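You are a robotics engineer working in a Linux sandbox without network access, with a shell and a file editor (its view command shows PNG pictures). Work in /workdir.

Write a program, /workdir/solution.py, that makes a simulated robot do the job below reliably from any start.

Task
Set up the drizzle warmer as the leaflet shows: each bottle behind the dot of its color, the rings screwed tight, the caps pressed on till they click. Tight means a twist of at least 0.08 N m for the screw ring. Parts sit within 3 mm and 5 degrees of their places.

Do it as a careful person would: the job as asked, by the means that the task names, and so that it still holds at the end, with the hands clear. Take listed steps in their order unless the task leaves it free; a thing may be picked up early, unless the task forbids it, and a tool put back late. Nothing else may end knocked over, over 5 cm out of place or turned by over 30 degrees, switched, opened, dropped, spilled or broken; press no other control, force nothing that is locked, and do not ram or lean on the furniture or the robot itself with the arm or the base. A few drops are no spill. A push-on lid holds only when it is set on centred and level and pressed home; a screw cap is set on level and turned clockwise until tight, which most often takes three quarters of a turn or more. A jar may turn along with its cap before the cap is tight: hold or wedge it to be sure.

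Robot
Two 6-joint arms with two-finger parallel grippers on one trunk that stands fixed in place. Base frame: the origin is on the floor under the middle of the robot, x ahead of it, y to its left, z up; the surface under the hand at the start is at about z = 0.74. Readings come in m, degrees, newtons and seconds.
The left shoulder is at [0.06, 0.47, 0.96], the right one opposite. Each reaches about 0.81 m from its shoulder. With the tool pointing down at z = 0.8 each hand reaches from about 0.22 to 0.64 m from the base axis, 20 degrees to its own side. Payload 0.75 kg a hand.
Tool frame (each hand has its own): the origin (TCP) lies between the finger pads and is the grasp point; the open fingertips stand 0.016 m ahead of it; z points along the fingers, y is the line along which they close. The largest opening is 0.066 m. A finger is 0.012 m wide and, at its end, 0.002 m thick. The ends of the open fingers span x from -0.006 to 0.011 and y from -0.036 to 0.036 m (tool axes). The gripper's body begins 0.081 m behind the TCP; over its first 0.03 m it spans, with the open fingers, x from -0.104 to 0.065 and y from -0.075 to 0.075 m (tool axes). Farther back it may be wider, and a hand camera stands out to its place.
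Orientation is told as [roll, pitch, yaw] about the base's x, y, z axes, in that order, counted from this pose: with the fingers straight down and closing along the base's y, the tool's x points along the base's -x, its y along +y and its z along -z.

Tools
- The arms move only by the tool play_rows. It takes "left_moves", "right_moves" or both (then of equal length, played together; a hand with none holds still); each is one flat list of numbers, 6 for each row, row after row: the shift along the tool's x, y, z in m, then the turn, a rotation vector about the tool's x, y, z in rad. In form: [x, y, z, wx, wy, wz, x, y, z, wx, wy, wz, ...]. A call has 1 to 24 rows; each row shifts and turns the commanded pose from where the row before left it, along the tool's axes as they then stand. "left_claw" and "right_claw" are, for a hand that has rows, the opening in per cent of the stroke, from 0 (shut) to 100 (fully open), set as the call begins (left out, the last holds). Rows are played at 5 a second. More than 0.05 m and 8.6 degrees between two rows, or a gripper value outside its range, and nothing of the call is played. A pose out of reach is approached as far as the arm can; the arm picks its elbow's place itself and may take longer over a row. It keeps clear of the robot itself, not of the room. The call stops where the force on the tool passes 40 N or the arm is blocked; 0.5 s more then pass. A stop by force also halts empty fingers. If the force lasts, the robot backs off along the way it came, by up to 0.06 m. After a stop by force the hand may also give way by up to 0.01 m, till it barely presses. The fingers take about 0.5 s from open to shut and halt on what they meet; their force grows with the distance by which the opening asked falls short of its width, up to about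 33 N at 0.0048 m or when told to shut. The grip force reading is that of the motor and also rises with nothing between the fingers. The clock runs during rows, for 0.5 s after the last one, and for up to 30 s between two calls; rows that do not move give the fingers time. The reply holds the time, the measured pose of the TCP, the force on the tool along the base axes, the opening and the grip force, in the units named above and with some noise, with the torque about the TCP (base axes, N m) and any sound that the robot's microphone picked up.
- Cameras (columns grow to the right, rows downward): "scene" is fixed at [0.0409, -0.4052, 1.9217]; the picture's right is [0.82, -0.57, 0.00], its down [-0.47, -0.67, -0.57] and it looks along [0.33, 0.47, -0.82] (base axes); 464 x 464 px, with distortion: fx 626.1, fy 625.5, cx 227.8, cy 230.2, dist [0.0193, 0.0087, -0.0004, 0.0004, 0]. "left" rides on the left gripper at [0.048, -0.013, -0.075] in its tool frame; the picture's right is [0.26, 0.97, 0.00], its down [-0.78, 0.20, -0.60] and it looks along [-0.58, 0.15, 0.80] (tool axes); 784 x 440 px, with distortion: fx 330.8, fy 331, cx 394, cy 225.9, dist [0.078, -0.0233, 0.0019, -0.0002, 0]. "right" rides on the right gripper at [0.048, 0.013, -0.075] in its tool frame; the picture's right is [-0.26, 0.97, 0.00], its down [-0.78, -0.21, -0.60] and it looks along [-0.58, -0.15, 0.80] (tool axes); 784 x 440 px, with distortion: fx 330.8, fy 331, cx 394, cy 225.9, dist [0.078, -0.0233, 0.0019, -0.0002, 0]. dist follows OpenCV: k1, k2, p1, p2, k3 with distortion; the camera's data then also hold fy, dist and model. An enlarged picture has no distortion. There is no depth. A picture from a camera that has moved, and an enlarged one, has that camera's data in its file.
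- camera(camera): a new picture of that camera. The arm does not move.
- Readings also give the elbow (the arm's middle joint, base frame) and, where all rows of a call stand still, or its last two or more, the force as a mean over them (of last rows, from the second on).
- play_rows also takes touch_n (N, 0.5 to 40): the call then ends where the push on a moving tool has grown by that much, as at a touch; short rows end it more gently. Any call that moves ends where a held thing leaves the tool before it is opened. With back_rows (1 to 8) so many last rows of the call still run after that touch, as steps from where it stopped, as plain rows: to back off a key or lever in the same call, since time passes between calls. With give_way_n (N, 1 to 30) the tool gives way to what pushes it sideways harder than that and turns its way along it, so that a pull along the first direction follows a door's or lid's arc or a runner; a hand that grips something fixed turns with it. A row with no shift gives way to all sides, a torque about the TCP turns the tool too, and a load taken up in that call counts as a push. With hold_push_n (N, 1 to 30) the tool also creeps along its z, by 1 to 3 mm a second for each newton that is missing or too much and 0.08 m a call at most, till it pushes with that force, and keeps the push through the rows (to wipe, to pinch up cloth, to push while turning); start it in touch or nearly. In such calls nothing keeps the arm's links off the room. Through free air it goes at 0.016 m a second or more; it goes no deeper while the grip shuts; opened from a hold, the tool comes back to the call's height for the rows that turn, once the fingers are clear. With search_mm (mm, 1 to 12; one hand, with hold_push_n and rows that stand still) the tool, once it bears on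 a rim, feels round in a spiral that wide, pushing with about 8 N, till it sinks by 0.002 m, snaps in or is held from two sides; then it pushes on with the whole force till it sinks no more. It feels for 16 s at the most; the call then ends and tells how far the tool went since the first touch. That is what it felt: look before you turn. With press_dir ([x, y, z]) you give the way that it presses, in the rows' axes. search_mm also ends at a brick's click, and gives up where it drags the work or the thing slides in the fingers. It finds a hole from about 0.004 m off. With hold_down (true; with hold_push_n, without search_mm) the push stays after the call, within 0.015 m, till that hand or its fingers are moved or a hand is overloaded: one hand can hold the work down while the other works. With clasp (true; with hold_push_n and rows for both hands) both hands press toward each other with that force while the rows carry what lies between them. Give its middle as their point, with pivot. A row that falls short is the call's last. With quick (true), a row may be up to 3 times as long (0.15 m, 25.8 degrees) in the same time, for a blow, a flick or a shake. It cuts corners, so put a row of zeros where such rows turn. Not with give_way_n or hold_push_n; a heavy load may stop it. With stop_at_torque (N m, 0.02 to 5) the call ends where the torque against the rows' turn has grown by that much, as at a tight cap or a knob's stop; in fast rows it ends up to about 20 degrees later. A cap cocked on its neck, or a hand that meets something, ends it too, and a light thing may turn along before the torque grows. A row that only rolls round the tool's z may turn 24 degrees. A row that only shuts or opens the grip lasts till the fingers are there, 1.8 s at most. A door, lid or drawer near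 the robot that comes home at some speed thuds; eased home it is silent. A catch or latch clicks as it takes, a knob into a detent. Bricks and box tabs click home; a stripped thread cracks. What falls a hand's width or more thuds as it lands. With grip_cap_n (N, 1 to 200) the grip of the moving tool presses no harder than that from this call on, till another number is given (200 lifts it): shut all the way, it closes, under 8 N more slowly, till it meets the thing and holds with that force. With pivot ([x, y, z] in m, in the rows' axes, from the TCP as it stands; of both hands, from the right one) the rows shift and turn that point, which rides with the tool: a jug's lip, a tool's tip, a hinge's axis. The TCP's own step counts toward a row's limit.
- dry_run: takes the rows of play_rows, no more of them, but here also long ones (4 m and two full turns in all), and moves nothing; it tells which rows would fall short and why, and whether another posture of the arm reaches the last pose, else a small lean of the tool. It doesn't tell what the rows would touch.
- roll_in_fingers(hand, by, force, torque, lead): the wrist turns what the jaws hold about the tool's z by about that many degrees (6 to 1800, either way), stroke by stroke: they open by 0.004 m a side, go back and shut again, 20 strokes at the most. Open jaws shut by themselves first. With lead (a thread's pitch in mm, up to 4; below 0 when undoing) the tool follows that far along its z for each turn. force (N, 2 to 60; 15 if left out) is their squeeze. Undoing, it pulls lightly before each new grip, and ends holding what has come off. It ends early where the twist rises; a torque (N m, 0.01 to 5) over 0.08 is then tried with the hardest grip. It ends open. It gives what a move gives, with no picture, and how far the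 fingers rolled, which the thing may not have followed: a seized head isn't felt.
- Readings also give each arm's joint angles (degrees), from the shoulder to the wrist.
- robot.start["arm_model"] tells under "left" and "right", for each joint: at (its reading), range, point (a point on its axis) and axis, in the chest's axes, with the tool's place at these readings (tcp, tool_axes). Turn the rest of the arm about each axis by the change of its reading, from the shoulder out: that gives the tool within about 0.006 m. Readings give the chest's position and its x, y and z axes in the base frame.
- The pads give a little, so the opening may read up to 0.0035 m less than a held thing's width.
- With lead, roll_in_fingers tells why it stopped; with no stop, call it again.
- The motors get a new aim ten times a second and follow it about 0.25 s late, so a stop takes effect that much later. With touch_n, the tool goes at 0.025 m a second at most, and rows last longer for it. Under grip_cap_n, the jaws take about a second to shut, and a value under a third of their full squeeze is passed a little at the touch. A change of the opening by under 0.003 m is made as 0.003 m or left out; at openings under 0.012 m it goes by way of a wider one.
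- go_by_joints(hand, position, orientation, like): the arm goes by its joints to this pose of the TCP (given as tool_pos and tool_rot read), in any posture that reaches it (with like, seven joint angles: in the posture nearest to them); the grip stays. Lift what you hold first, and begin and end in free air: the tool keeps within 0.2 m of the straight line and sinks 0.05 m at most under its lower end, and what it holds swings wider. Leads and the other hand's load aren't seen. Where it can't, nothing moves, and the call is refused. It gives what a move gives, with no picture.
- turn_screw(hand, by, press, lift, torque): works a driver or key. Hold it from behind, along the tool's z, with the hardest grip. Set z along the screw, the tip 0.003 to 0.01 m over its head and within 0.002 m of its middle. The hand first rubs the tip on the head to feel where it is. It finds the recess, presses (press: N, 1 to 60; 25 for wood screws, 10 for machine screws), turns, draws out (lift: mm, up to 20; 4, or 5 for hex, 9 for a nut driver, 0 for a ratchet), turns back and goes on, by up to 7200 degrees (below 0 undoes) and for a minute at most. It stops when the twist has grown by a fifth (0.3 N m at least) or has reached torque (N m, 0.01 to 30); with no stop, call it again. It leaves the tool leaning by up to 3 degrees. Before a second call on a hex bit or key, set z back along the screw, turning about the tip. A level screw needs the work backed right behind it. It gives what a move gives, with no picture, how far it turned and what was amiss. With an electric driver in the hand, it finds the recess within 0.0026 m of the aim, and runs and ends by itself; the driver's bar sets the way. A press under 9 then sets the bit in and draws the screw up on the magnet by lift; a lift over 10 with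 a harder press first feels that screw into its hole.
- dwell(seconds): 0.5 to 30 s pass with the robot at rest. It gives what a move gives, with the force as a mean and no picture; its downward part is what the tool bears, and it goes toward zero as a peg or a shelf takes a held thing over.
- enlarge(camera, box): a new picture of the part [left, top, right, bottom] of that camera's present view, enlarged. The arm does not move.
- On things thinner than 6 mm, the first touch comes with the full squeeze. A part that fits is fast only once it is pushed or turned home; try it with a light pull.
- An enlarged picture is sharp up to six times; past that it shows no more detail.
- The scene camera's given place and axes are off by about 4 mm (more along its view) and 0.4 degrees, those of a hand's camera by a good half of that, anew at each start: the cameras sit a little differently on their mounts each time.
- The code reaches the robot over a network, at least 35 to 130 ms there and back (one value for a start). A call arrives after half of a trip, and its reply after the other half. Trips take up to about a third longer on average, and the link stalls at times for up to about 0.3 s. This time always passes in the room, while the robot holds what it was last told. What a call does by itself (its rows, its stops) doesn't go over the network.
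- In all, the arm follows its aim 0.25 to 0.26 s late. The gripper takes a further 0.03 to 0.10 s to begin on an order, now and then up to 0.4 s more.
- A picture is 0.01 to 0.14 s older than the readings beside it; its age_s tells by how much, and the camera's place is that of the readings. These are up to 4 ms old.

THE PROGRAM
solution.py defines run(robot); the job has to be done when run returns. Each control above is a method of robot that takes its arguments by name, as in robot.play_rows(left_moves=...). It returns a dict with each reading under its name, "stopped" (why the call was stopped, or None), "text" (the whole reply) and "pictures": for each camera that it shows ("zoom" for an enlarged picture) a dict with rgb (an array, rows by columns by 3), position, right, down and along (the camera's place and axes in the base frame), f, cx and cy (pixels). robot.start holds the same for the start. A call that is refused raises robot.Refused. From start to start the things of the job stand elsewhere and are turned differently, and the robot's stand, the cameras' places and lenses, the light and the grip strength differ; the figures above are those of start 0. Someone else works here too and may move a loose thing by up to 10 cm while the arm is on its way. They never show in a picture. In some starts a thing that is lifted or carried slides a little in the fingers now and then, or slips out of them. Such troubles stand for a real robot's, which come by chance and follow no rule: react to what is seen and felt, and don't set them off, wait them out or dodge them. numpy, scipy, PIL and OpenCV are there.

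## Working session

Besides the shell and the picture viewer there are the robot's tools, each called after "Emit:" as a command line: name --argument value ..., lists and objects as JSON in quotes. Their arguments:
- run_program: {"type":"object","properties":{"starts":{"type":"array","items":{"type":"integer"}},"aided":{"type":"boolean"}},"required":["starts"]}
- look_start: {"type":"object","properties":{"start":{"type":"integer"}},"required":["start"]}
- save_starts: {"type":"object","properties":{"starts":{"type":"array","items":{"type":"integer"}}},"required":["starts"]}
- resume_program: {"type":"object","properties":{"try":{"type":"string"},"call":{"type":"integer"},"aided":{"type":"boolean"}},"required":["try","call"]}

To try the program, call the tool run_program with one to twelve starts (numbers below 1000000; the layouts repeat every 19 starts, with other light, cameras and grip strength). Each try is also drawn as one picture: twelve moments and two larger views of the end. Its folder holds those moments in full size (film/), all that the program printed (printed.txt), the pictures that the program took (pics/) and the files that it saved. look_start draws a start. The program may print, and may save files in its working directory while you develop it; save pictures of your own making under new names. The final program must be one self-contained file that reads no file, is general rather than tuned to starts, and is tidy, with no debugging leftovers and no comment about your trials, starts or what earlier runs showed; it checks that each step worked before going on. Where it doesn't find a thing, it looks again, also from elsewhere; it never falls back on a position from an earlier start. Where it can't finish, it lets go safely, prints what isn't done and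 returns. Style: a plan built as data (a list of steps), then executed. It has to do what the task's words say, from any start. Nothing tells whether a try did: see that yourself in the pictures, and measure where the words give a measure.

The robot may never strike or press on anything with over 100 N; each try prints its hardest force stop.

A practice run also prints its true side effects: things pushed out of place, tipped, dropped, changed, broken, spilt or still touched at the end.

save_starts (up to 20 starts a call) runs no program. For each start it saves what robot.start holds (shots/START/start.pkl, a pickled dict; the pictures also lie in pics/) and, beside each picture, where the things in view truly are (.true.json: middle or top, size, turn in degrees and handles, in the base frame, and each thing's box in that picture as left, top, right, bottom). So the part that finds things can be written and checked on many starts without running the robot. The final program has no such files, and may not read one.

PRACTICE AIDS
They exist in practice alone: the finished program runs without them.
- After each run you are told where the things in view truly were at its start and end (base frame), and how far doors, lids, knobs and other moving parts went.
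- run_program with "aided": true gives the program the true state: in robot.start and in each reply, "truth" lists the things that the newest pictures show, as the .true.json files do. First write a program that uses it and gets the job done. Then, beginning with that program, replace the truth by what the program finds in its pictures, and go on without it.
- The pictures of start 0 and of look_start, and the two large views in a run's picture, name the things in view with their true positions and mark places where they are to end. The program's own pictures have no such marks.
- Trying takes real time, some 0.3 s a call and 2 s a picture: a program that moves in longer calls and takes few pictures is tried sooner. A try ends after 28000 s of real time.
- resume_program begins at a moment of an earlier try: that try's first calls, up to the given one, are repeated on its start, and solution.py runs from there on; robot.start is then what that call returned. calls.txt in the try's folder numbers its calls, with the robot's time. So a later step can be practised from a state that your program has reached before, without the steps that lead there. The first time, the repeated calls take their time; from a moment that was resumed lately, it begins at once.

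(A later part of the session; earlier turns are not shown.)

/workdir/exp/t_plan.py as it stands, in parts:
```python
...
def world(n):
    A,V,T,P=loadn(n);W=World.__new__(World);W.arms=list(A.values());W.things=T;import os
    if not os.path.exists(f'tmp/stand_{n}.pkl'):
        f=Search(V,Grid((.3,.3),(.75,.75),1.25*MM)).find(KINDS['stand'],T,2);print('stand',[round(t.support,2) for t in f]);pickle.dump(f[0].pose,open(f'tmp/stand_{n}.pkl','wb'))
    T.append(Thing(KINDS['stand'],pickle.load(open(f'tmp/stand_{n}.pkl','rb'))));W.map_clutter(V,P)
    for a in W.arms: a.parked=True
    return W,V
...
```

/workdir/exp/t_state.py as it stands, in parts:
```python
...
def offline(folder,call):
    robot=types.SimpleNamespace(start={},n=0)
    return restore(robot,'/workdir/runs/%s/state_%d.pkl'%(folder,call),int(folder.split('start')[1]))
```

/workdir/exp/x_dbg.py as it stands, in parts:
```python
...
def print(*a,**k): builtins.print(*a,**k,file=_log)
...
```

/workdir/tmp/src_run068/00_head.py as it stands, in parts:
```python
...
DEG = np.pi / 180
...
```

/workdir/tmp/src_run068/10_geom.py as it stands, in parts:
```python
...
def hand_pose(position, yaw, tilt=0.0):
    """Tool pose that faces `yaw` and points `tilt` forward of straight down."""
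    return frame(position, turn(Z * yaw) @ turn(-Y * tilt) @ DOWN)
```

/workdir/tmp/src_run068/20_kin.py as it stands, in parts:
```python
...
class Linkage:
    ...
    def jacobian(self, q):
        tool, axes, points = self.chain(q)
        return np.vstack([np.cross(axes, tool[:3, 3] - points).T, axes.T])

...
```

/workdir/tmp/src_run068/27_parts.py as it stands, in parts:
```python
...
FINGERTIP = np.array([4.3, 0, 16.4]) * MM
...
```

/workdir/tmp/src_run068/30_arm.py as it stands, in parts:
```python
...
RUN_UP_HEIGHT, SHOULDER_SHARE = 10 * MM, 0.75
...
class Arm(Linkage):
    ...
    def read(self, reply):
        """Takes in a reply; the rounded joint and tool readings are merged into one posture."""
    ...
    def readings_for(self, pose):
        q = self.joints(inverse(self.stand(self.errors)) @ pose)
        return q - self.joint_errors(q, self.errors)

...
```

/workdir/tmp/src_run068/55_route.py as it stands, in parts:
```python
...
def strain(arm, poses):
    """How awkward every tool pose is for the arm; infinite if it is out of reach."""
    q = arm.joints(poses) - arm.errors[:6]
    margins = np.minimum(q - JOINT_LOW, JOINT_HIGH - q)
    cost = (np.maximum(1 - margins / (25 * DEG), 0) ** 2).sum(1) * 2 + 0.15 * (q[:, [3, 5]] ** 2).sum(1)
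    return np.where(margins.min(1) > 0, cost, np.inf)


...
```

```bash
cd /workdir && cat src/65_handling.py src/55_route.py src/50_terrain.py
```

```text
# ---------------------------------------------------------------------------------------------
# Taking parts up and setting them down
# ---------------------------------------------------------------------------------------------

MOST_HOPS = 6


class Load:
    """A part between an arm's fingers; `hold` is its pose in the tool's frame.

    `refuge` tells where it can be set down: the pose to let go of it in, and the one it then takes.
    """

    def __init__(self, thing, hold, grip, opening, refuge):
        self.thing, self.hold, self.grip, self.refuge = thing, hold, grip, refuge
        self.opening = min(opening, grip.width)

    @property
    def points(self):
        surface = self.thing.kind.shape.surface
        return apply(self.hold, surface[::len(surface) // 150 + 1])

    def tool_for(self, pose):
        return pose @ inverse(self.hold)

    def follow(self, arm):
        self.thing.pose = arm.here @ self.hold
        if arm.opening < 0.4 * self.opening - 1.2 * MM or "left the tool" in (arm.reply["stopped"] or ""):
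            arm.load, self.thing.lost = None, True
            raise Setback(f"the {self.thing.kind.name} slipped out of the fingers")


def clearing_height(thing, tool, way=Z):
    """How far the tool has to draw back for its fingertips to be well clear of a thing."""
    return max(((thing.points - apply(tool, FINGERTIP)) @ way).max() + 10 * MM, 18 * MM)


def take(world, move):
    """Goes to a part, looks whether it is still there, and picks it up."""
    arm, thing, hold, kind = move.arm, move.thing, move.hold, move.thing.kind
    out = way_out(kind, thing.pose)
    rise = clearing_height(thing, thing.pose @ hold.tool, out)
    arm.grip(hold.grip.opening)
    world.travel(arm, shifted(thing.pose @ hold.tool, out * (rise + 18 * MM)))
    views = [arm.look(thing.points, 8 * MM)]
    freedom = on_table(thing, 2.5) if thing.at_rest else anyhow(thing, 1.5)
    fit = Fit(kind.shape, thing.pose, views, freedom, solids_round(thing, world.others(thing)))
    if not thing.shown_by(fit):
        thing.lost = True
        raise Setback(f"the {kind.name} is not where it was")
    thing.pose = fit.pose
    if righted(thing, views) is not fit.pose:
        thing.lost = True
        raise Setback(f"the {kind.name} seems to lie the other way round")
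    grasp = thing.pose @ hold.tool
    top = shifted(grasp, out * rise)
    arm.shunned.append(grasp)
    arm.settle(shifted(top, -out * 6 * MM), shifted(top, out * 8 * MM), FINGERTIP, 1.2 * MM)
    arm.settle(grasp, top, FINGERTIP, 1.8 * MM, afresh=False)
    if arm.miss(grasp, FINGERTIP)[2] < -1.5 * MM:
        arm.lower(grasp, FINGERTIP)
    arrived = norm(arm.miss(grasp, FINGERTIP)) < 3.5 * MM
    if arrived:
        arm.grip(0, rows=4)
    if not -4.5 * MM < arm.opening - hold.grip.width < 2 * MM + SLACK * hold.grip.pinch:
        thing.lost = True
        raise Setback(f"the fingers did not {'close on' if arrived else 'get down beside'} the {kind.name}")
    arm.shunned.pop()
    thing.seat, astray = move.target if move.station is None else None, not thing.at_rest
    offset = arm.miss(grasp, FINGERTIP) @ arm.here[:3, :3] * [1, 0, 1]
    taken = grasp @ inverse(move.final.tool)
    arm.load = Load(thing, shifted(inverse(move.final.tool), offset), hold.grip, arm.opening,
                    (taken, taken) if move.station is None else (move.target, move.station))
    arm.lift(60 * MM if astray else 20 * MM)
    if astray:
        with contextlib.suppress(Setback):
            check_hold(arm)


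def check_hold(arm, view=None):
    """Finds out how the part sits between the fingers; it may have slid, or rolled into line with them."""
    load, shape = arm.load, arm.load.thing.kind.shape
    view = view or arm.look(load.thing.points, 6 * MM)
    axes, pivot = arm.here[:3, :3], apply(arm.here, FINGERTIP - 4 * MM * Z)
    spin, askew, fits = min(0.1 / shape.radius, 3), shape.long * load.hold[1, 2], []
    rolls = np.linspace(0, askew, 1 + int(abs(askew) / (2 * DEG)))
    pitches = np.array([0, -5, 5, 10] if shape is PROBE else [0]) * DEG
    poses = [swung(load.thing.pose, pivot, axes @ [-roll, pitch, 0]) for roll in rolls for pitch in pitches]
    for slide in (1, 4):
        spins = 0.3 * spin + (len(rolls) > 1), slide * spin, 0.3 * spin
        fits.append(max((Fit(shape, pose, [view], freedoms((slide, 0.3, slide), spins, axes, pose[:3, 3] - pivot))
                         for pose in poses), key=lambda fit: fit.support))
        if fits[0].support > load.thing.kind.sure:
            break
    fit = fits[-1] if fits[-1].support > fits[0].support + 0.05 else fits[0]
    if fit.support < SEEN * load.thing.kind.sure:
        raise Setback(f"the {load.thing.kind.name} cannot be made out between the fingers")
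    load.hold, load.thing.pose = inverse(arm.here) @ fit.pose, fit.pose


def let_go(arm):
    thing, opening = arm.load.thing, arm.load.grip.opening
    arm.rest()
    arm.load = None
    arm.grip(opening, rows=2)
    arm.lift(clearing_height(thing, arm.here) + 18 * MM)


def set_down(world, arm):
    """Puts the held part on the table."""
    load, (target, station) = arm.load, arm.load.refuge
    world.travel(arm, shifted(load.tool_for(target), Z * 25 * MM))
    try:
        check_hold(arm)
    except Setback:
        target = shifted(target, Z * 2 * MM)
    else:
        target = shifted(target, Z * (TABLE - apply(target, load.thing.kind.shape.surface)[:, 2].min()))
    goal = load.tool_for(target)
    top = shifted(goal, Z * 16 * MM)
    arm.settle(shifted(goal, Z * 4 * MM), top, FINGERTIP, 1.5 * MM)
    arm.drop(shifted(goal, -Z * MM), top)
    let_go(arm)
    load.thing.pose = station


def bring(world, things, seat, rise, bearers=()):
    """Gets one of some like parts into a hand that can put it on a seat; returns that arm."""
    for _ in range(MOST_HOPS):
        world.find_lost()
        move = world.best_move(things, seat, rise, bearers)
        if not np.isfinite(move.cost):
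            move.thing.lost = True
            raise Setback(f"no way is open to bring a {move.thing.kind.name} to its place")
        take(world, move)
        if move.station is None:
            return move.arm
        set_down(world, move.arm)
        things = [move.thing]
    raise Setback(f"the {things[0].kind.name} does not come to lie as it should")


def leave_here(arm):
    """Lowers the held part onto whatever is under it."""
    thing = arm.load.thing
    arm.slide(Z * (TABLE - thing.points[:, 2].min()), touch_n=15)
    let_go(arm)
    thing.lost = True


def free_hands(world, anywhere=False):
    """After a setback: sets down whatever is held and draws both hands back."""
    for arm in world.arms:
        if not arm.load and not arm.parked:
            arm.rest()
            arm.grip(opening_for(arm.opening), rows=2)
            arm.lift(40 * MM)
    for arm in world.arms:
        if arm.load and anywhere:
            leave_here(arm)
        elif arm.load:
            arm.lift(50 * MM)
            set_down(world, arm)


# ---------------------------------------------------------------------------------------------
# Choosing grasps, and where to set a part down in between when no single grasp will do
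# ---------------------------------------------------------------------------------------------

STEEPEST = 53 * DEG
HOP_COST = 4.0


def way_out(kind, pose):
    """The direction in which the open fingers slide off a part."""
    return pose[:3, 2] if kind.shape.long else Z


def strain(arm, poses):
    """How awkward every tool pose is for the arm; infinite if it is out of reach."""
    q = arm.joints(poses) - arm.errors[:6]
    margins = np.minimum(q - JOINT_LOW, JOINT_HIGH - q)
    cost = (np.maximum(1 - margins / (25 * DEG), 0) ** 2).sum(1) * 2 + 0.15 * (q[:, [3, 5]] ** 2).sum(1)
    return np.where(margins.min(1) > 0, cost, np.inf)


def pose_costs(arm, poses, opening, terrain, rise):
    """What it costs to come from the offset `rise` onto every tool pose; near a failed one, more."""
    tilt = np.arccos(np.clip(-poses[:, 2, 2], -1, 1))
    before = poses + frame(rise) - np.eye(4)
    cost = np.maximum(strain(arm, poses), strain(arm, before)) + (tilt / (35 * DEG)) ** 2
    for failed in arm.shunned:
        cost += 8 * np.exp(-((poses - failed) ** 2 * [3, 3, 3, 1000]).sum((1, 2)))
    fine = np.isfinite(cost)
    if fine.any():
        room = np.min([terrain.room(arm, some[fine], opening) for some in [poses] + [before] * (norm(rise[:2]) > 5 * MM)], 0)
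        cost[fine] += np.where(room > 0, (np.maximum(9 * MM - room, 0) / (3.5 * MM)) ** 2, np.inf)
    return cost


class Choices:
    """For a part at one pose: the best hold of every family for every arm, and what it costs.

    The line along which the fingers close on a short part may slope by up to `slope`.
    """

    def __init__(self, arms, kind, pose, terrain, rise, slope=5 * DEG):
        self.pose = pose
        tools = pose @ kind.tools
        slopes = abs(tools[:, 2, 1]) * (not kind.shape.long)
        level = (-tools[:, 2, 2] > np.cos(STEEPEST)) & (slopes < np.sin(slope))
        costs = np.full((len(arms), len(tools)), np.inf)
        for cost, arm in zip(costs, arms):
            for opening in set(kind.openings[level]):
                some = level & (kind.openings == opening)
                cost[some] = pose_costs(arm, tools[some], opening, terrain, way_out(kind, pose) * rise)
        by_family = (costs + np.where(slopes > np.sin(5 * DEG), 3 + 15 * slopes, 0))[:, kind.families]
        self.cost = by_family.min(2)
        self.hold = kind.families[np.arange(len(kind.families)), by_family.argmin(2)]


class Move:
    """One pick and put: `hold` takes the part; held as `final` is, it is to come to `target`.

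    `station` is the pose in which it then comes to rest, or None if the target is its seat.
    """

    def __init__(self, thing, arm, hold, final, target, cost, station=None):
        self.thing, self.arm, self.hold, self.final = thing, arm, hold, final
        self.target, self.cost, self.station = target, cost, station


def route(arms, thing, start, finish, stations=(), may_arrive=True):
    """The first move on the cheapest way from `start` to `finish` (Choices), by way of any stations.

    At a station a part may be let go leaning by one pitch step; it then rocks onto its foot.
    A part that does not lie flat on the table is always set down there first.
    """
    kind = thing.kind
    holding, makeshift, pitch = np.array([(hold.cost, hold.grip.makeshift, hold.pitch - kind.pitch)
                                          for hold in (kind.holds[k] for k in kind.families[:, 0])]).T
    arrive = finish.cost + np.where(makeshift, np.inf, (pitch / (22 * DEG)) ** 2 + (np.minimum(abs(pitch), 53 * DEG) / (38 * DEG)) ** 6)
    ways = np.full((*arrive.shape, 1), np.inf)
    if stations:
        picks = np.array([station.cost for station in stations])
        puts = picks[..., kind.neighbours[kind.shut]] + [0, 1.5, 1.5]
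        for _ in range(3):
            ahead = (picks + holding + np.minimum(arrive, ways.min(2))).min((1, 2))
            ways = (puts + ahead[:, None, None, None] + HOP_COST).transpose(1, 2, 0, 3).reshape(*arrive.shape, -1)
    totals = start.cost + holding + np.array([arrive + (0 if may_arrive and thing.at_rest else np.inf), ways.min(2)])
    stops, a, family = np.unravel_index(totals.argmin(), totals.shape)
    hold = kind.holds[start.hold[a, family]]
    if not stops:
        return Move(thing, arms[a], hold, kind.holds[finish.hold[a, family]], finish.pose, totals.min())
    index, step = divmod(ways[a, family].argmin(), 3)
    station, family = stations[index], kind.shut[family]
    put = kind.holds[station.hold[a, kind.neighbours[family, step]]]
    final = next(h for h in (kind.holds[k] for k in kind.families[family]) if h.facing == put.facing)
    return Move(thing, arms[a], hold, final, station.pose @ put.tool @ inverse(final.tool), totals.min(), station.pose)


# ---------------------------------------------------------------------------------------------
# Keeping clear of things
# ---------------------------------------------------------------------------------------------

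AREA = Grid((0.16, -0.36), (0.8, 0.8), 1.25 * MM)
REACHES = np.array([0, 1, 2, 3, 5, 8, 12, 18, 26])
FAR = REACHES[-1] * AREA.cell


def lattice(*axes):
    return np.array(list(itertools.product(*axes))) * MM


FINGER_POINTS = np.vstack([
    lattice(np.linspace(np.interp(z, (-71, -48, 16.4), (-31, -24, -0.9)), np.interp(z, (-50, -37, 16.4), (28, 20, 9.4)), 4),
            (np.interp(z, (-48, 16.4), (6, 0)), np.interp(z, (-48, 16.4), (29, 2))), [z])
    for z in (16.4, 13, 9, 4, -2, -9, -17, -26, -36, -47, -58, -70)])
PALM_POINTS = np.vstack([
    lattice((-31, -11, 9, 28), np.linspace(-80, 80, 9), (-72, -100)),
    *[lattice([x], (-24, -14, -4), [z]) for x, z in ((40, -80), (56, -70), (65, -83), (53, -93))],
    lattice(np.linspace(-120, -45, 5), (-35, -12, 12, 35), (-95, -145)),
    lattice((-35, 0, 35), (-35, 35), np.linspace(-120, -225, 5)),
    lattice((-40, 40), [0], np.linspace(-120, -225, 5))])
PALM_PAD, FOREARM_PAD, SWEEP_GAP = 1 * MM, 40 * MM, 16 * MM
STRAY = 0.11
TRUNK_FRONT, TRUNK_HEIGHT = 0.186, 98


def arm_points(arm, poses, opening, load=np.zeros((0, 3))):
    """Points on load, fingers, palm and forearm for every tool pose, and how thickly each is padded."""
    finger = FINGER_POINTS + Y * opening / 2
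    hand = np.vstack([load, finger, finger * [1, -1, 1], PALM_POINTS * [1, arm.mirror, 1]])
    wrists, shares = arm.wrist(poses)[:, None], np.linspace(0, 1, 12)[:, None]
    forearm = wrists + shares * (arm.elbow(arm.joints(poses))[:, None] - wrists)
    pads = np.repeat([0, PALM_PAD, FOREARM_PAD], [len(load) + 2 * len(finger), len(PALM_POINTS), len(shares)])
    return np.hstack([hand @ poses[:, :3, :3].transpose(0, 2, 1) + poses[:, None, :3, 3], forearm]), pads


class Terrain:
    """A map of how high things stand (in mm), from the robot's trunk to the wall on its left.

    A lost thing may lie anywhere near where it was last, and on top of anything there.
    """

    def __init__(self, clutter, things, wall):
        heights, self.wall = clutter.copy(), wall
        heights[AREA.floor[..., 0] < TRUNK_FRONT] = TRUNK_HEIGHT
        for thing in (thing for thing in things if not thing.lost):
            points = thing.points
            tops = np.ceil((points[:, 2] - TABLE) / MM)
            corners = np.rint((points[:, :2] - AREA.low) / AREA.cell * 8).astype(np.int32)
            own = np.zeros_like(heights)
            for top in np.arange(tops.max(), 0, -3)[::-1]:
                cv2.fillConvexPoly(own, cv2.convexHull(corners[tops > top - 3]), int(top), shift=3)
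            heights = np.maximum(heights, own)
        strays = np.zeros_like(heights)
        for thing in (thing for thing in things if thing.lost):
            shape, near = thing.kind.shape, thing.covers(AREA.floor, STRAY)
            strays[near] = np.maximum(strays[near], int(max(shape.height, min(2 * shape.radius, 0.07)) / MM))
        heights, layers = heights + strays, []
        for step in range(1, REACHES[-1] + 1):
            heights = cv2.dilate(heights, cv2.getStructuringElement(cv2.MORPH_CROSS if step % 3 else cv2.MORPH_RECT, (3, 3)))
            if step in REACHES:
                layers.append(heights)
        self.layers = np.stack(layers, -1)

    def gaps(self, points, wall_slack=0.0):
        """Distance from points to the nearest thing; beyond FAR only the height above things counts."""
        rows, columns = AREA.cells(points)
        gaps, tallest = self.wall + wall_slack - points[..., 1], self.layers[rows, columns, -1]
        near = (tallest > 0) & (points[..., 2] < TABLE + tallest * MM + 2 * FAR)
        tops = self.layers[rows[near], columns[near]]
        above = np.maximum(points[near][:, 2:] - TABLE - tops * MM, 0)
        gaps[near] = np.minimum(gaps[near], np.where(tops > 0, np.hypot(REACHES[:-1] * AREA.cell, above), 1).min(1))
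        return gaps

    def room(self, arm, poses, opening):
        """For every tool pose, the arm's least clearance; that of the palm counts only half."""
        points, pads = arm_points(arm, poses, opening)
        points[..., 2] -= np.maximum(pads - PALM_PAD, 0)
        floor = points[..., 2] - TABLE
        floor = np.where(pads > 0, floor, np.where(floor > 0.8 * MM, 1, 0))
        return ((np.minimum(self.gaps(points), floor) - np.minimum(pads, PALM_PAD)) * np.where(pads > 0, 0.55, 1)).min(1)

    def passable(self, arm, poses):
        """Whether the arm, as it is loaded, can sweep through these poses."""
        points, pads = arm_points(arm, poses, arm.opening, *([arm.load.points] if arm.load else []))
        points[..., 2] -= np.maximum(pads - PALM_PAD, 0)
        gaps = np.minimum(self.gaps(points, SWEEP_GAP), points[..., 2] - TABLE)
        return (gaps - np.minimum(pads, PALM_PAD)).min() > SWEEP_GAP
```

```bash
cd /workdir && cat src/27_parts.py src/90_run.py; cat exp/t_push.py; cat exp/x_r.py; cat exp/t_state.py
```

```text
# ---------------------------------------------------------------------------------------------
# The kit and the gripper. Every part's origin is the middle of its foot. The warmer's origin lies
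# under the middle of its well, its x axis runs along the well and its dots are on the -y side.
# ---------------------------------------------------------------------------------------------

SLOT_X = (-84, -28, 28, 84)
DOT_Y, DOT_RADIUS = -46, 9.4
PROBE_HOLE = (135, 0)
# Heights of the parts' feet: on the warmer, above the table; on a bottle, above the bottle's foot.
WARMER_TOP, LINER_SEAT, COVER_SEAT, BOTTLE_SEAT, PROBE_SEAT = np.array([50, 16, 53.5, 20, 16]) * MM
NOZZLE_SEAT, RING_START, RING_SEAT, CAP_SEAT = np.array([102, 98.8, 93, 126.7]) * MM

WARMER = Shape(
    Loft([(0, 152, 56, 8), (50, 152, 56, 8)], at=(0, -12), rims={1: LIGHT_IN}),
    Loft([(16, 115.8, 25.8, 1.5), (50, 115.8, 25.8, 1.5)], hollow=True, rims={1: DARK_IN}),
    Loft([(16, 2.6, 2.6, 1.6), (50, 2.6, 2.6, 1.6)], at=PROBE_HOLE, hollow=True, rims={1: DARK_IN}),
    *[Loft([(49.9, DOT_RADIUS), (50, DOT_RADIUS)], at=(x, DOT_Y), rims={1: DARK_IN}) for x in SLOT_X])
LINER = Shape(
    Loft([(0, 114.8, 24.8, 5.5), (45.6, 114.8, 24.8, 5.5)]),
    Loft([(2, 112.5, 22.2, 3.2), (45.6, 112.5, 22.2, 3.2)], hollow=True, rims={1: DARK_IN}))
COVER = Shape(
    Loft([(0, 119, 29, 1), (13, 119, 29, 1)], rims={1: PURPLE_IN}),
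    Loft([(0, 116, 26, 1), (9, 116, 26, 1)], hollow=True),
    *[Loft([(9, 18.8, 18.8, 7), (13, 18.8, 18.8, 7)], at=(x, 0), hollow=True, rims={0: ANY, 1: ANY}) for x in SLOT_X])
BOTTLE = Shape(
    Loft([(0, 18, 18, 8.5), (72, 18, 18, 8.5), (78.7, 18, 18, 8.5), (86, 12.2, 12.2, 5.5)],
         rims={0: ANY, 1: ANY, 2: ANY, 3: ANY}, limbs={0: ANY, 1: ANY}),
    Loft([(86, 11.5), (93, 11.5), (94, 12.2), (100.5, 12.2), (102, 11.4)], rims={4: ANY}),
    Loft([(102, 7.9), (107.8, 7.9), (110, 6.5)], rims={2: ANY}, limbs={0: ANY}),
    Loft([(110, 5), (110.05, 5)], rims={1: DARK_IN}))
NOZZLE = Shape(
    Loft([(0, 12), (2, 12)], rims={1: ANY}),
    Loft([(2, 9.5), (13, 9.5), (24, 6.05)], rims={0: ANY, 2: ANY}, limbs={0: ANY, 1: ANY}),
    Loft([(24, 4), (31.3, 4), (33, 2.8)], rims={2: ANY}, limbs={0: ANY}),
    Loft([(30, 1.3), (33, 1.3)], hollow=True, rims={1: DARK_IN}))
RING = Shape(
    Loft([(0, 16.6), (13, 16.6), (14, 15.5)], rims={0: ANY, 1: ANY}, limbs={0: ANY}),
    Loft([(0, 13), (11.3, 13), (11.4, 10.5), (14, 10.5)], hollow=True, rims={3: ANY}))
CAP = Shape(
    Loft([(0, 7), (9.4, 7), (16, 7), (18, 6.3), (19, 5.4)], rims={0: ANY, 1: ANY, 3: ANY, 4: ANY}, limbs={0: ANY, 1: ANY}),
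    Loft([(0, 4.3), (9, 4.3)], hollow=True, rims={0: DARK_IN}))
PROBE = Shape(
    Loft([(66, 4), (68.3, 14.4), (79.3, 14.4), (80.5, 13)], rims={1: ANY, 2: ANY, 3: ANY}, limbs={1: ANY}),
    Loft([(0, 0.5), (3, 2), (66, 2)], limbs={0: ANY, 1: ANY}))
STAND = Shape(
    Loft([(0, 25, 25, 1), (42, 25, 25, 1)], rims={1: ANY}),
    Loft([(10, 2.6), (42, 2.6)], hollow=True, rims={1: DARK_IN}))

FINGERTIP = np.array([4.3, 0, 16.4]) * MM
STROKE, SLACK = 66 * MM, 12 * MM
PITCH_STEP = 7.5
ALL_ROUND = np.arange(0, 360, 7.5)


def opening_for(width):
    return min(width + SLACK, STROKE)


class Grip:
    """Where the fingers take a part (mm, degrees): their tips `height` above its foot and `aside` from
    its middle, where it is `width` wide. The tool may face `facings` in the part's frame, pitch about
    its closing line by up to `pitch`, and lean across that line by `leans`; the fingers open by `slack`.
    A `makeshift` serves only to move the part. What is pinched by a thin wall comes into line with the fingers.
    """

    def __init__(self, height, width, pitch, facings=ALL_ROUND, leans=(0,), aside=0, cost=0.0, makeshift=False, slack=12):
        self.height, self.width, self.aside, self.pinch = height * MM, width * MM, aside * MM, width < 4
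        self.opening = min(self.width + slack * MM, STROKE)
        self.pitches = np.arange(-(pitch // PITCH_STEP), pitch // PITCH_STEP + 1) * PITCH_STEP
        self.facings, self.leans, self.cost, self.makeshift = facings, leans, cost, makeshift


class Hold:
    """A grip at one facing, lean and pitch; `tool` is the tool's pose in the part's frame."""

    def __init__(self, grip, facing, lean, pitch):
        self.grip, self.facing, self.pitch = grip, facing * DEG, pitch * DEG
        axes = turn(X * lean * DEG) @ turn(-Y * self.pitch) @ DOWN
        tips = Y * grip.aside + Z * (grip.height + (2 + 4 * abs(np.sin(self.pitch))) * MM) + axes[:, 2] * 2 * MM
        self.tool = flat(0, 0, 0, self.facing) @ frame(tips - axes @ FINGERTIP, axes)
        self.cost = grip.cost + grip.pinch * (lean / 25) ** 2


class Kind:
    """A sort of part.

    period: the turn about its axis after which it looks the same (0 if round);
    sure: the support from which a sighting needs no closer look;
    rests: the ways it can lie on the table, as (lean of its axis, height of its origin);
    tint: how its colour differs from the table's; marks: points on it (mm) that help to calibrate;
    pitch: the one at which it is best held for putting it in place.
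    Holds that differ only by the part's symmetry form a family. Its neighbours differ by a pitch step,
    and it is `shut` into another one if the part turns as the fingers close.
    """

    def __init__(self, name, shape, count, period, sure, rests, grips=(), tint=None, marks=(), pitch=0):
        self.name, self.shape, self.count, self.period, self.sure = name, shape, count, period * DEG, sure
        self.tint, self.marks, self.pitch = tint, np.array(marks) * MM, pitch * DEG
        self.rests = [frame((-np.sin(lean * DEG) * shape.height / 2, 0, lift * MM), turn(Y * lean * DEG))
                      for lean, lift in rests]
        self.holds, members = [], {}
        for grip in grips:
            for facing, lean, pitch in itertools.product(grip.facings, grip.leans, grip.pitches):
                members.setdefault((grip, facing % period if period else 0, lean, pitch), []).append(len(self.holds))
                self.holds.append(Hold(grip, facing, lean, pitch))
        self.tools = np.array([hold.tool for hold in self.holds])
        self.openings = np.array([hold.grip.opening for hold in self.holds])
        self.families = np.array(list(members.values()))
        order = {family: index for index, family in enumerate(members)}
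        self.neighbours = np.array([[order.get((*family[:3], family[3] + step * PITCH_STEP), index) for step in (0, -1, 1)]
                                    for family, index in order.items()])
        self.shut = np.array([order[grip, facing, 0 if grip.pinch else lean, pitch] for grip, facing, lean, pitch in order])


UPRIGHT, ALONG, ACROSS = (0, 0), (0, 180), (90, 270)
PURPLE, RED = unit(np.array([[1, -6, 5], [9, -5, -4.0]]))
KINDS = {kind.name: kind for kind in (
    Kind("warmer", WARMER, 1, 360, 0.4, [UPRIGHT], marks=[(x, y, 50) for x in (-100, 100) for y in (-46, 26)]),
    Kind("cover", COVER, 1, 180, 0.55, [UPRIGHT], [Grip(3, 58, 45, ALONG), Grip(5, 18.4, 38, ACROSS, cost=2)],
         PURPLE, [(-84, 0, 12), (84, 0, 12)]),
    Kind("liner", LINER, 1, 180, 0.72, [UPRIGHT],
         [Grip(28, 50, 45, ALONG), Grip(37, 50, 45, ALONG, cost=2), Grip(33, 51.5, 30, ALONG, (-14, 14), cost=5),
          *[Grip(34, 2.5, 30, ALONG, range(-45, 46, 15), aside, 4, True, 24) for aside in (-23.6, 23.6)]]),
    Kind("stand", STAND, 1, 90, 0.6, [UPRIGHT]),
    Kind("bottle", BOTTLE, 4, 90, 0.44, [UPRIGHT, (90, 18)], [Grip(90, 24.4, 143, ALL_ROUND[::2])], marks=[(0, 0, 85)]),
    Kind("ring", RING, 4, 0, 0.55, [UPRIGHT, (90, 16.4), (180, 14)],
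         [Grip(4, 32.8, 180), Grip(7, 32.8, 53, cost=2, makeshift=True),
          *[Grip(6, 9, 45, aside=aside, cost=6, makeshift=True) for aside in (-12, 12)]], PURPLE, [(0, 0, 11)]),
    Kind("cap", CAP, 4, 0, 0.7, [UPRIGHT, (90, 7), (180, 19)],
         [Grip(5, 14, 180), Grip(7.5, 19, 0, leans=(-90, 90), cost=2, makeshift=True)], RED),
    Kind("thermometer", PROBE, 1, 0, 0.6, [(79.3, 1.4)], [Grip(69, 28.8, 128, slack=7)], pitch=20),
    Kind("nozzle", NOZZLE, 4, 0, 0.6, [UPRIGHT, (105, 12.1)],
         [Grip(5, 19, 158), Grip(24, 8, 53, cost=3, makeshift=True)]))}

# One finger in the tool frame (mm), with y counted outward from its tip.
FINGER_PIECES = [np.array([[-0.9, 0, 16.3], [9.4, 0, 16.5], [9.4, 2, 16.5], [-0.9, 2, 16.3],
                           [-24, 6.3, -48], [20.3, 5.4, -38], [20.3, 24.4, -38], [-24, 30, -48]]),
                 np.array([(x, y, z) for x, z in ((15, -37), (26, -45), (28, -51), (25, -57), (20, -71),
                                                  (-31, -71), (-30, -50)) for y in (6, 30)])]
FINGER_PLANES = [ConvexHull(piece * MM).equations for piece in FINGER_PIECES]
FINGER_EDGES = [([9.38, 0, 16.51], [-0.87, -0.16, 16.2], Z),
                ([-0.87, -0.16, 16.2], [-15.22, 3.78, -23.8], -X),
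                ([9.19, 2.89, 14.56], [14.97, 14.44, -13.44], X)]


class Fingertips:
    """The edges that the open fingers show against the room."""
    radius, long = 0.04, False

    @staticmethod
    def edges(eye, spacing):
        return [(*line_samples(*((np.array([start, end]) * MM + Y * STROKE / 2) * [1, side, 1]), out, spacing), DARK_IN)
                for start, end, out in FINGER_EDGES for side in (1, -1)]

    @staticmethod
    def hides(points, eye):
        return np.zeros(len(points), bool)


FINGERTIPS = Fingertips()


# ---------------------------------------------------------------------------------------------
# The plan, in the leaflet's order
# ---------------------------------------------------------------------------------------------

Step = collections.namedtuple("Step", "title action arguments", defaults=[()])
SLOTS = range(len(SLOT_X))
PLAN = [
    Step("look over the table", Job.survey),
    Step("parts behind the warmer to the front", Job.clear_parts, ("cover",)),
    Step("liner into the well", Job.put_liner),
    Step("cover onto the liner", Job.put_cover),
    Step("parts behind the bottles to the front", Job.clear_parts, ("bottle", "ring", "cap")),
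    *[Step(f"bottle behind dot {slot + 1}", Job.put_bottle, (slot,)) for slot in SLOTS],
    *[Step(f"nozzle onto bottle {slot + 1}", Job.put_nozzle, (slot,)) for slot in SLOTS],
    *[Step(f"ring screwed tight on bottle {slot + 1}", Job.put_ring, (slot,)) for slot in SLOTS],
    *[Step(f"cap pressed onto bottle {slot + 1}", Job.put_cap, (slot,)) for slot in SLOTS],
    Step("thermometer into its hole", Job.put_thermometer),
]
ATTEMPTS = 6


def attempt(job, step):
    """Tries a step once; after any mishap the hands are freed for whatever comes next."""
    try:
        step.action(job, *step.arguments)
        return True
    except Exception as mishap:
        print(f"{step.title}: {mishap}")
    for anywhere in (False, False, True, True):
        try:
            free_hands(job.world, anywhere)
            break
        except Exception as mishap:
            print(f"freeing the hands: {mishap}")
    return False


def work_off(job, plan):
    """Like steps may wait for each other, but the next sort waits for them all. Returns what is undone."""
    undone = list(plan)
    for _, steps in itertools.groupby(plan, key=lambda step: step.action):
        steps = list(steps)
        for step in steps * ATTEMPTS:
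            if step in undone and attempt(job, step):
                undone.remove(step)
        if any(step in undone for step in steps):
            break
    return undone


def run(robot):
    job = Job(robot)
    undone = work_off(job, PLAN)
    for arm in job.world.arms:
        job.world.park(arm)
    print("Not done: " + "; ".join(step.title for step in undone) if undone else "The warmer is set up.")
exec(open('/workdir/exp/t_state.py').read())
folder,call,slot=sys.argv[1],int(sys.argv[2]),int(sys.argv[3])
job=offline(folder,call);arm=job.world.arms[0]
st=job.stacks[slot]
if 'cap' not in st:
    cap=job.loose('cap')[0];cap.pose=raised(st['bottle'].pose,CAP_SEAT);cap.placed=True;st['cap']=cap
poses=job.swing(slot);print(len(poses))
for side in (.5,.25,.75):
    goal=poses[int(len(poses)*side)];goal=shifted(goal,apply(st['cap'].pose,Z*CAP.height)-apply(goal,FINGERTIP));top=shifted(goal,Z*.015)
    print('goal',goal[:3,3]/MM,goal[:3,2]*10,arm.readings_for(shifted(goal,Z*.03))/DEG)
    arm.q=arm.readings_for(shifted(goal,Z*.03));arm.trim=np.zeros(6)
    def jump(q): print('   jump',q/DEG,arm.pose(q)[:3,3]/MM,Rotation.from_matrix(arm.pose(q)[:3, :3] @ DOWN).as_euler("xyz", degrees=True));return True
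    arm.jump=jump
    arm.drop(shifted(goal,Z*.005),top)
print(arm.errors[:6]/DEG)
D.more=400;D.keep=True
resumed('065_start129',2262,20,21)
"""offline job from a saved state"""
import sys,os,types,pickle
os.chdir('/workdir/tmp')
src=''.join(open(f).read() for f in sorted(__import__('glob').glob('/workdir/src/[0-9]*.py')))
exec(src);exec(open('/workdir/exp/x_dbg.py').read());print=builtins.print
def offline(folder,call):
    robot=types.SimpleNamespace(start={},n=0)
    return restore(robot,'/workdir/runs/%s/state_%d.pkl'%(folder,call),int(folder.split('start')[1]))
```

```bash
cd /workdir && cat src/20_kin.py; cat exp/ed.py; cat > exp/t_nod.py <<'EOF'
exec(open('/workdir/exp/t_state.py').read())
job=offline('068_start142',1279);arm=job.world.arms[0]
for pitch in (0,15,30,45):
  for r in (0.45,0.55,0.6,0.64,0.66,0.68,0.7,0.72):
    for z in (0.8,0.92):
      p=arm.shoulder*[1,1,0]+[r*np.cos(-.5),r*np.sin(-.5),z]
      top=hand_pose(p,-0.5,pitch*DEG)
      if not np.isfinite(strain(arm,top[None])[0]): continue
      start=arm.readings_for(top);slope=arm.jacobian(start);lever=top[:3,:3]@FINGERTIP
      sink, nod = np.linalg.solve(slope, np.c_[np.r_[-Z, 0, 0, 0], np.r_[np.cross(lever, slope[3:, 1]), slope[3:, 1]]]).T
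      n0=nod.copy()
      nod *= max(-SHOULDER_SHARE / slope[2, 1] - sink[1], 0) / max(nod[1], 0.5)
      print(pitch,r,z,'elbow %.0f'%(start[2]/DEG),'nod25',(nod*.025/DEG).round(1),'n0',n0.round(2),'sink',(sink*.025/DEG).round(1))
EOF
python exp/t_nod.py
```

```text
# ---------------------------------------------------------------------------------------------
# Arm kinematics
# ---------------------------------------------------------------------------------------------

UPPER_ARM = np.array([0.05955, 0.0, 0.3])
FOREARM = 0.3
HAND = 0.1997
FULL_SPAN = 0.6
JOINT_LOW = np.array([-170, -95, 28, -165, 8, -170]) * DEG
JOINT_HIGH = np.array([170, 69, 170, 165, 122, 170]) * DEG
SHOULDER_STOP = 67.5 * DEG
LUMPED_MASSES = (1.0, 0.8, 0.9)


class Linkage:
    """Joints: azimuth, shoulder, elbow, forearm roll, wrist pitch, tool spin."""

    def __init__(self, shoulder):
        self.shoulder = np.asarray(shoulder, float)

    def chain(self, q):
        """Tool pose, and the axis and a point of every joint."""
        base = turn(Z * q[0])
        elbow = self.shoulder + base @ turn(Y * q[1]) @ UPPER_ARM
        forearm = base @ turn(Y * (q[1] + q[2]))
        wrist = elbow + forearm[:, 2] * FOREARM
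        rolled = forearm @ turn(Z * q[3])
        tool = rolled @ turn(Y * q[4]) @ turn(Z * q[5])
        axes = np.array([Z, base[:, 1], base[:, 1], forearm[:, 2], rolled[:, 1], tool[:, 2]])
        points = np.array([self.shoulder, self.shoulder, elbow, wrist, wrist, wrist])
        return frame(wrist + tool[:, 2] * HAND, tool), axes, points

    def pose(self, q):
        return self.chain(q)[0]

    def jacobian(self, q):
        tool, axes, points = self.chain(q)
        return np.vstack([np.cross(axes, tool[:3, 3] - points).T, axes.T])

    def gravity(self, q):
        """Rough torque of the arm's own weight on every joint."""
        tool, axes, points = self.chain(q)
        places = (points[2], points[3], points[3] + tool[:3, 2] * HAND / 2)
        torque = np.zeros(6)
        for mass, place, joints in zip(LUMPED_MASSES, places, (2, 3, 6)):
            torque[:joints] -= 9.8 * mass * np.cross(axes, place - points)[:joints, 2]
        return torque

    def wrist(self, pose):
        return pose[..., :3, 3] - HAND * pose[..., :3, 2]

    def elbow(self, q):
        return self.shoulder + Rotation.from_euler("ZY", q[..., :2]).apply(UPPER_ARM)

    def joints(self, pose):
        """Elbow-up postures for tool poses; the arm is stretched toward one out of reach."""
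        x, y, z = (self.wrist(pose) - self.shoulder).T
        upper, bend = norm(UPPER_ARM), np.arctan2(UPPER_ARM[0], UPPER_ARM[2])
        span = np.clip(np.sqrt(x * x + y * y + z * z), 0.02, upper + FOREARM - 1e-6)
        azimuth = np.arctan2(y, x)
        shoulder = (np.arctan2(np.hypot(x, y), z) - bend
                    - np.arccos((upper ** 2 + span ** 2 - FOREARM ** 2) / (2 * upper * span)))
        elbow = np.arccos((span ** 2 - upper ** 2 - FOREARM ** 2) / (2 * upper * FOREARM)) + bend
        forearm = Rotation.from_euler("ZY", np.stack([azimuth, shoulder + elbow], -1))
        wrist = forearm.inv().as_matrix() @ pose[..., :3, :3]
        return np.stack([azimuth, shoulder, elbow, np.arctan2(wrist[..., 1, 2], wrist[..., 0, 2]),
                         np.arccos(np.clip(wrist[..., 2, 2], -1, 1)),
                         np.arctan2(wrist[..., 2, 1], -wrist[..., 2, 0])], -1)

    def within_reach(self, pose):
        """The pose, drawn in toward the shoulder if it is too far out."""
        reach = self.wrist(pose) - self.shoulder
        excess = norm(reach[:2]) - np.sqrt(max(FULL_SPAN ** 2 - reach[2] ** 2, 0))
        return shifted(pose, -unit(reach * [1, 1, 0]) * max(excess, 0))


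def sub(f,a,b):
    import glob
    f=glob.glob('/workdir/src/%s*'%f)[0] if '/' not in f else '/workdir/'+f
    s=open(f).read();assert s.count(a)==1,(f,s.count(a),a);open(f,'w').write(s.replace(a,b))
def cut(f,a,b,new):
    """replace from the start of a up to (not including) b"""
    import glob
    f=glob.glob('/workdir/src/%s*'%f)[0] if '/' not in f else '/workdir/'+f
    s=open(f).read();assert s.count(a)==1,(f,s.count(a),a);i=s.index(a);j=s.index(b,i+1) if b else len(s);open(f,'w').write(s[:i]+new+s[j:])
0 0.45 0.8 elbow 95 nod25 [-0.0  0.0 -0.0 -0.0  0.0  0.0] n0 [-0.0  0.6 -1.1 -0.0  1.5  0.0] sink [ 0.0  2.9  0.6  0.0 -3.5 -0.0]
0 0.45 0.92 elbow 87 nod25 [-0.0  0.8 -1.3 -0.0  1.6  0.0] n0 [-0.0  0.7 -1.1 -0.0  1.4  0.0] sink [ 0.0  1.6  2.6  0.0 -4.1 -0.0]
0 0.55 0.8 elbow 60 nod25 [ 0.0  0.0 -0.0 -0.0  0.0  0.0] n0 [ 0.0  0.9 -1.7 -0.0  1.8  0.0] sink [-0.0  2.2  0.8  0.0 -3.0 -0.0]
0 0.55 0.92 elbow 49 nod25 [ 0.0  1.5 -2.8 -0.0  2.6  0.0] n0 [ 0.0  1.1 -2.1 -0.0  1.9  0.0] sink [-0.0  0.4  4.0  0.0 -4.4 -0.0]
15 0.45 0.8 elbow 109 nod25 [ 0.0  0.0 -0.0 -0.0  0.0  0.0] n0 [ 0.0  0.4 -0.9 -0.0  1.6  0.0] sink [-0.0  3.3  0.5  0.0 -3.8 -0.0]
15 0.45 0.92 elbow 102 nod25 [-0.0  0.4 -0.7 -0.0  1.1  0.0] n0 [-0.0  0.6 -1.0 -0.0  1.4  0.0] sink [ 0.0  2.0  2.4  0.0 -4.3 -0.0]
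15 0.55 0.8 elbow 80 nod25 [ 0.0  0.0 -0.0 -0.0  0.0  0.0] n0 [ 0.0  0.5 -1.2 -0.0  1.7  0.0] sink [-0.0  2.6  0.5  0.0 -3.1 -0.0]
15 0.55 0.92 elbow 72 nod25 [-0.0  0.7 -1.3 -0.0  1.6  0.0] n0 [-0.0  0.7 -1.4 -0.0  1.7  0.0] sink [ 0.0  1.3  2.7  0.0 -4.0 -0.0]
15 0.6 0.8 elbow 61 nod25 [-0.0  0.0 -0.0 -0.0  0.0  0.0] n0 [-0.0  0.8 -1.7 -0.0  1.9  0.0] sink [ 0.0  2.3  0.7  0.0 -2.9 -0.0]
15 0.6 0.92 elbow 51 nod25 [-0.0  1.2 -2.4 -0.0  2.3  0.0] n0 [-0.0  1.1 -2.1 -0.0  2.0  0.0] sink [ 0.0  0.6  3.7  0.0 -4.3 -0.0]
15 0.64 0.8 elbow 38 nod25 [ 0.0  0.0 -0.0 -0.0  0.0  0.0] n0 [ 0.0  1.4 -3.1 -0.0  2.6  0.0] sink [-0.0  1.9  1.1  0.0 -3.0 -0.0]
30 0.45 0.92 elbow 115 nod25 [-0.0  0.0 -0.0 -0.0  0.0  0.0] n0 [-0.0  0.3 -0.9 -0.0  1.5  0.0] sink [ 0.0  2.5  2.1  0.1 -4.7 -0.1]
30 0.55 0.8 elbow 95 nod25 [-0.0  0.0 -0.0 -0.0  0.0  0.0] n0 [-0.0  0.2 -0.9 -0.0  1.7  0.0] sink [ 0.0  3.1  0.2  0.1 -3.3 -0.1]
30 0.55 0.92 elbow 90 nod25 [-0.0  0.1 -0.1 -0.0  0.2  0.0] n0 [-0.0  0.4 -1.1 -0.0  1.7  0.0] sink [ 0.0  1.9  2.1  0.0 -4.0 -0.0]
30 0.6 0.8 elbow 80 nod25 [-0.0  0.0 -0.0 -0.0  0.0  0.0] n0 [-0.0  0.3 -1.1 -0.0  1.8  0.0] sink [ 0.0  2.8  0.2  0.0 -3.0 -0.0]
30 0.6 0.92 elbow 74 nod25 [-0.0  0.3 -0.6 -0.0  0.8  0.0] n0 [-0.0  0.6 -1.3 -0.0  1.8  0.0] sink [ 0.0  1.5  2.3  0.0 -3.9 -0.0]
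30 0.64 0.8 elbow 65 nod25 [-0.0  0.0 -0.0 -0.0  0.0  0.0] n0 [-0.0  0.5 -1.4 -0.0  1.9  0.0] sink [ 0.0  2.5  0.2  0.0 -2.8 -0.0]
30 0.64 0.92 elbow 58 nod25 [-0.0  0.6 -1.3 -0.0  1.5  0.0] n0 [-0.0  0.8 -1.7 -0.0  2.0  0.0] sink [ 0.0  1.1  2.8  0.0 -3.9 -0.0]
30 0.66 0.8 elbow 56 nod25 [ 0.0  0.0 -0.0 -0.0  0.0  0.0] n0 [ 0.0  0.7 -1.7 -0.0  2.0  0.0] sink [ 0.0  2.4  0.3  0.0 -2.7 -0.0]
30 0.66 0.92 elbow 47 nod25 [ 0.0  0.9 -2.1 -0.0  2.1  0.0] n0 [ 0.0  1.0 -2.2 -0.0  2.2  0.0] sink [-0.0  0.7  3.5  0.0 -4.2 -0.0]
30 0.68 0.8 elbow 44 nod25 [ 0.0  0.0 -0.0 -0.0  0.0  0.0] n0 [ 0.0  0.9 -2.2 -0.0  2.3  0.0] sink [-0.0  2.3  0.3  0.0 -2.6 -0.0]
30 0.68 0.92 elbow 32 nod25 [ 0.0  2.1 -4.4 -0.0  3.5  0.0] n0 [ 0.0  1.8 -3.8 -0.0  3.0  0.0] sink [-0.0 -0.5  5.7  0.0 -5.2 -0.0]
45 0.55 0.92 elbow 103 nod25 [ 0.0  0.0 -0.0 -0.0  0.0  0.0] n0 [ 0.0  0.2 -0.9 -0.1  1.7  0.1] sink [-0.0  2.5  1.6  0.3 -4.1 -0.3]
45 0.6 0.92 elbow 89 nod25 [-0.0  0.0 -0.0 -0.0  0.0  0.0] n0 [-0.0  0.2 -1.0 -0.1  1.7  0.1] sink [ 0.0  2.2  1.6  0.1 -3.8 -0.1]
45 0.64 0.92 elbow 77 nod25 [-0.0  0.0 -0.0 -0.0  0.0  0.0] n0 [-0.0  0.3 -1.1 -0.0  1.8  0.0] sink [ 0.0  1.9  1.7  0.1 -3.6 -0.1]
45 0.66 0.8 elbow 73 nod25 [-0.0  0.0 -0.0 -0.0  0.0  0.0] n0 [-0.0  0.2 -1.0 -0.1  1.8  0.1] sink [-0.0  2.9 -0.3  0.2 -2.6 -0.2]
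45 0.66 0.92 elbow 70 nod25 [ 0.0  0.0 -0.0 -0.0  0.0  0.0] n0 [ 0.0  0.4 -1.2 -0.0  1.8  0.0] sink [-0.0  1.7  1.8  0.0 -3.6 -0.1]
45 0.68 0.8 elbow 65 nod25 [-0.0  0.0 -0.0 -0.0  0.0  0.0] n0 [-0.0  0.2 -1.1 -0.1  1.8  0.1] sink [-0.0  2.8 -0.4  0.1 -2.5 -0.1]
45 0.68 0.92 elbow 61 nod25 [-0.0  0.0 -0.0 -0.0  0.1  0.0] n0 [-0.0  0.5 -1.4 -0.0  1.9  0.0] sink [ 0.0  1.6  2.0  0.0 -3.6 -0.0]
45 0.7 0.8 elbow 56 nod25 [ 0.0  0.0 -0.0 -0.0  0.0  0.0] n0 [ 0.0  0.4 -1.3 -0.0  1.9  0.0] sink [-0.0  2.8 -0.4  0.0 -2.3 -0.0]
45 0.7 0.92 elbow 52 nod25 [-0.0  0.2 -0.7 -0.0  0.8  0.0] n0 [-0.0  0.6 -1.7 -0.0  2.1  0.0] sink [ 0.0  1.3  2.4  0.0 -3.7 -0.0]
45 0.72 0.8 elbow 45 nod25 [ 0.0  0.0 -0.0 -0.0  0.0  0.0] n0 [ 0.0  0.6 -1.7 -0.0  2.1  0.0] sink [-0.0  2.7 -0.6  0.0 -2.2 -0.0]
45 0.72 0.92 elbow 39 nod25 [ 0.0  0.7 -1.8 -0.0  1.8  0.0] n0 [ 0.0  1.0 -2.5 -0.0  2.5  0.0] sink [ 0.0  0.7  3.4  0.0 -4.1 -0.0]
```

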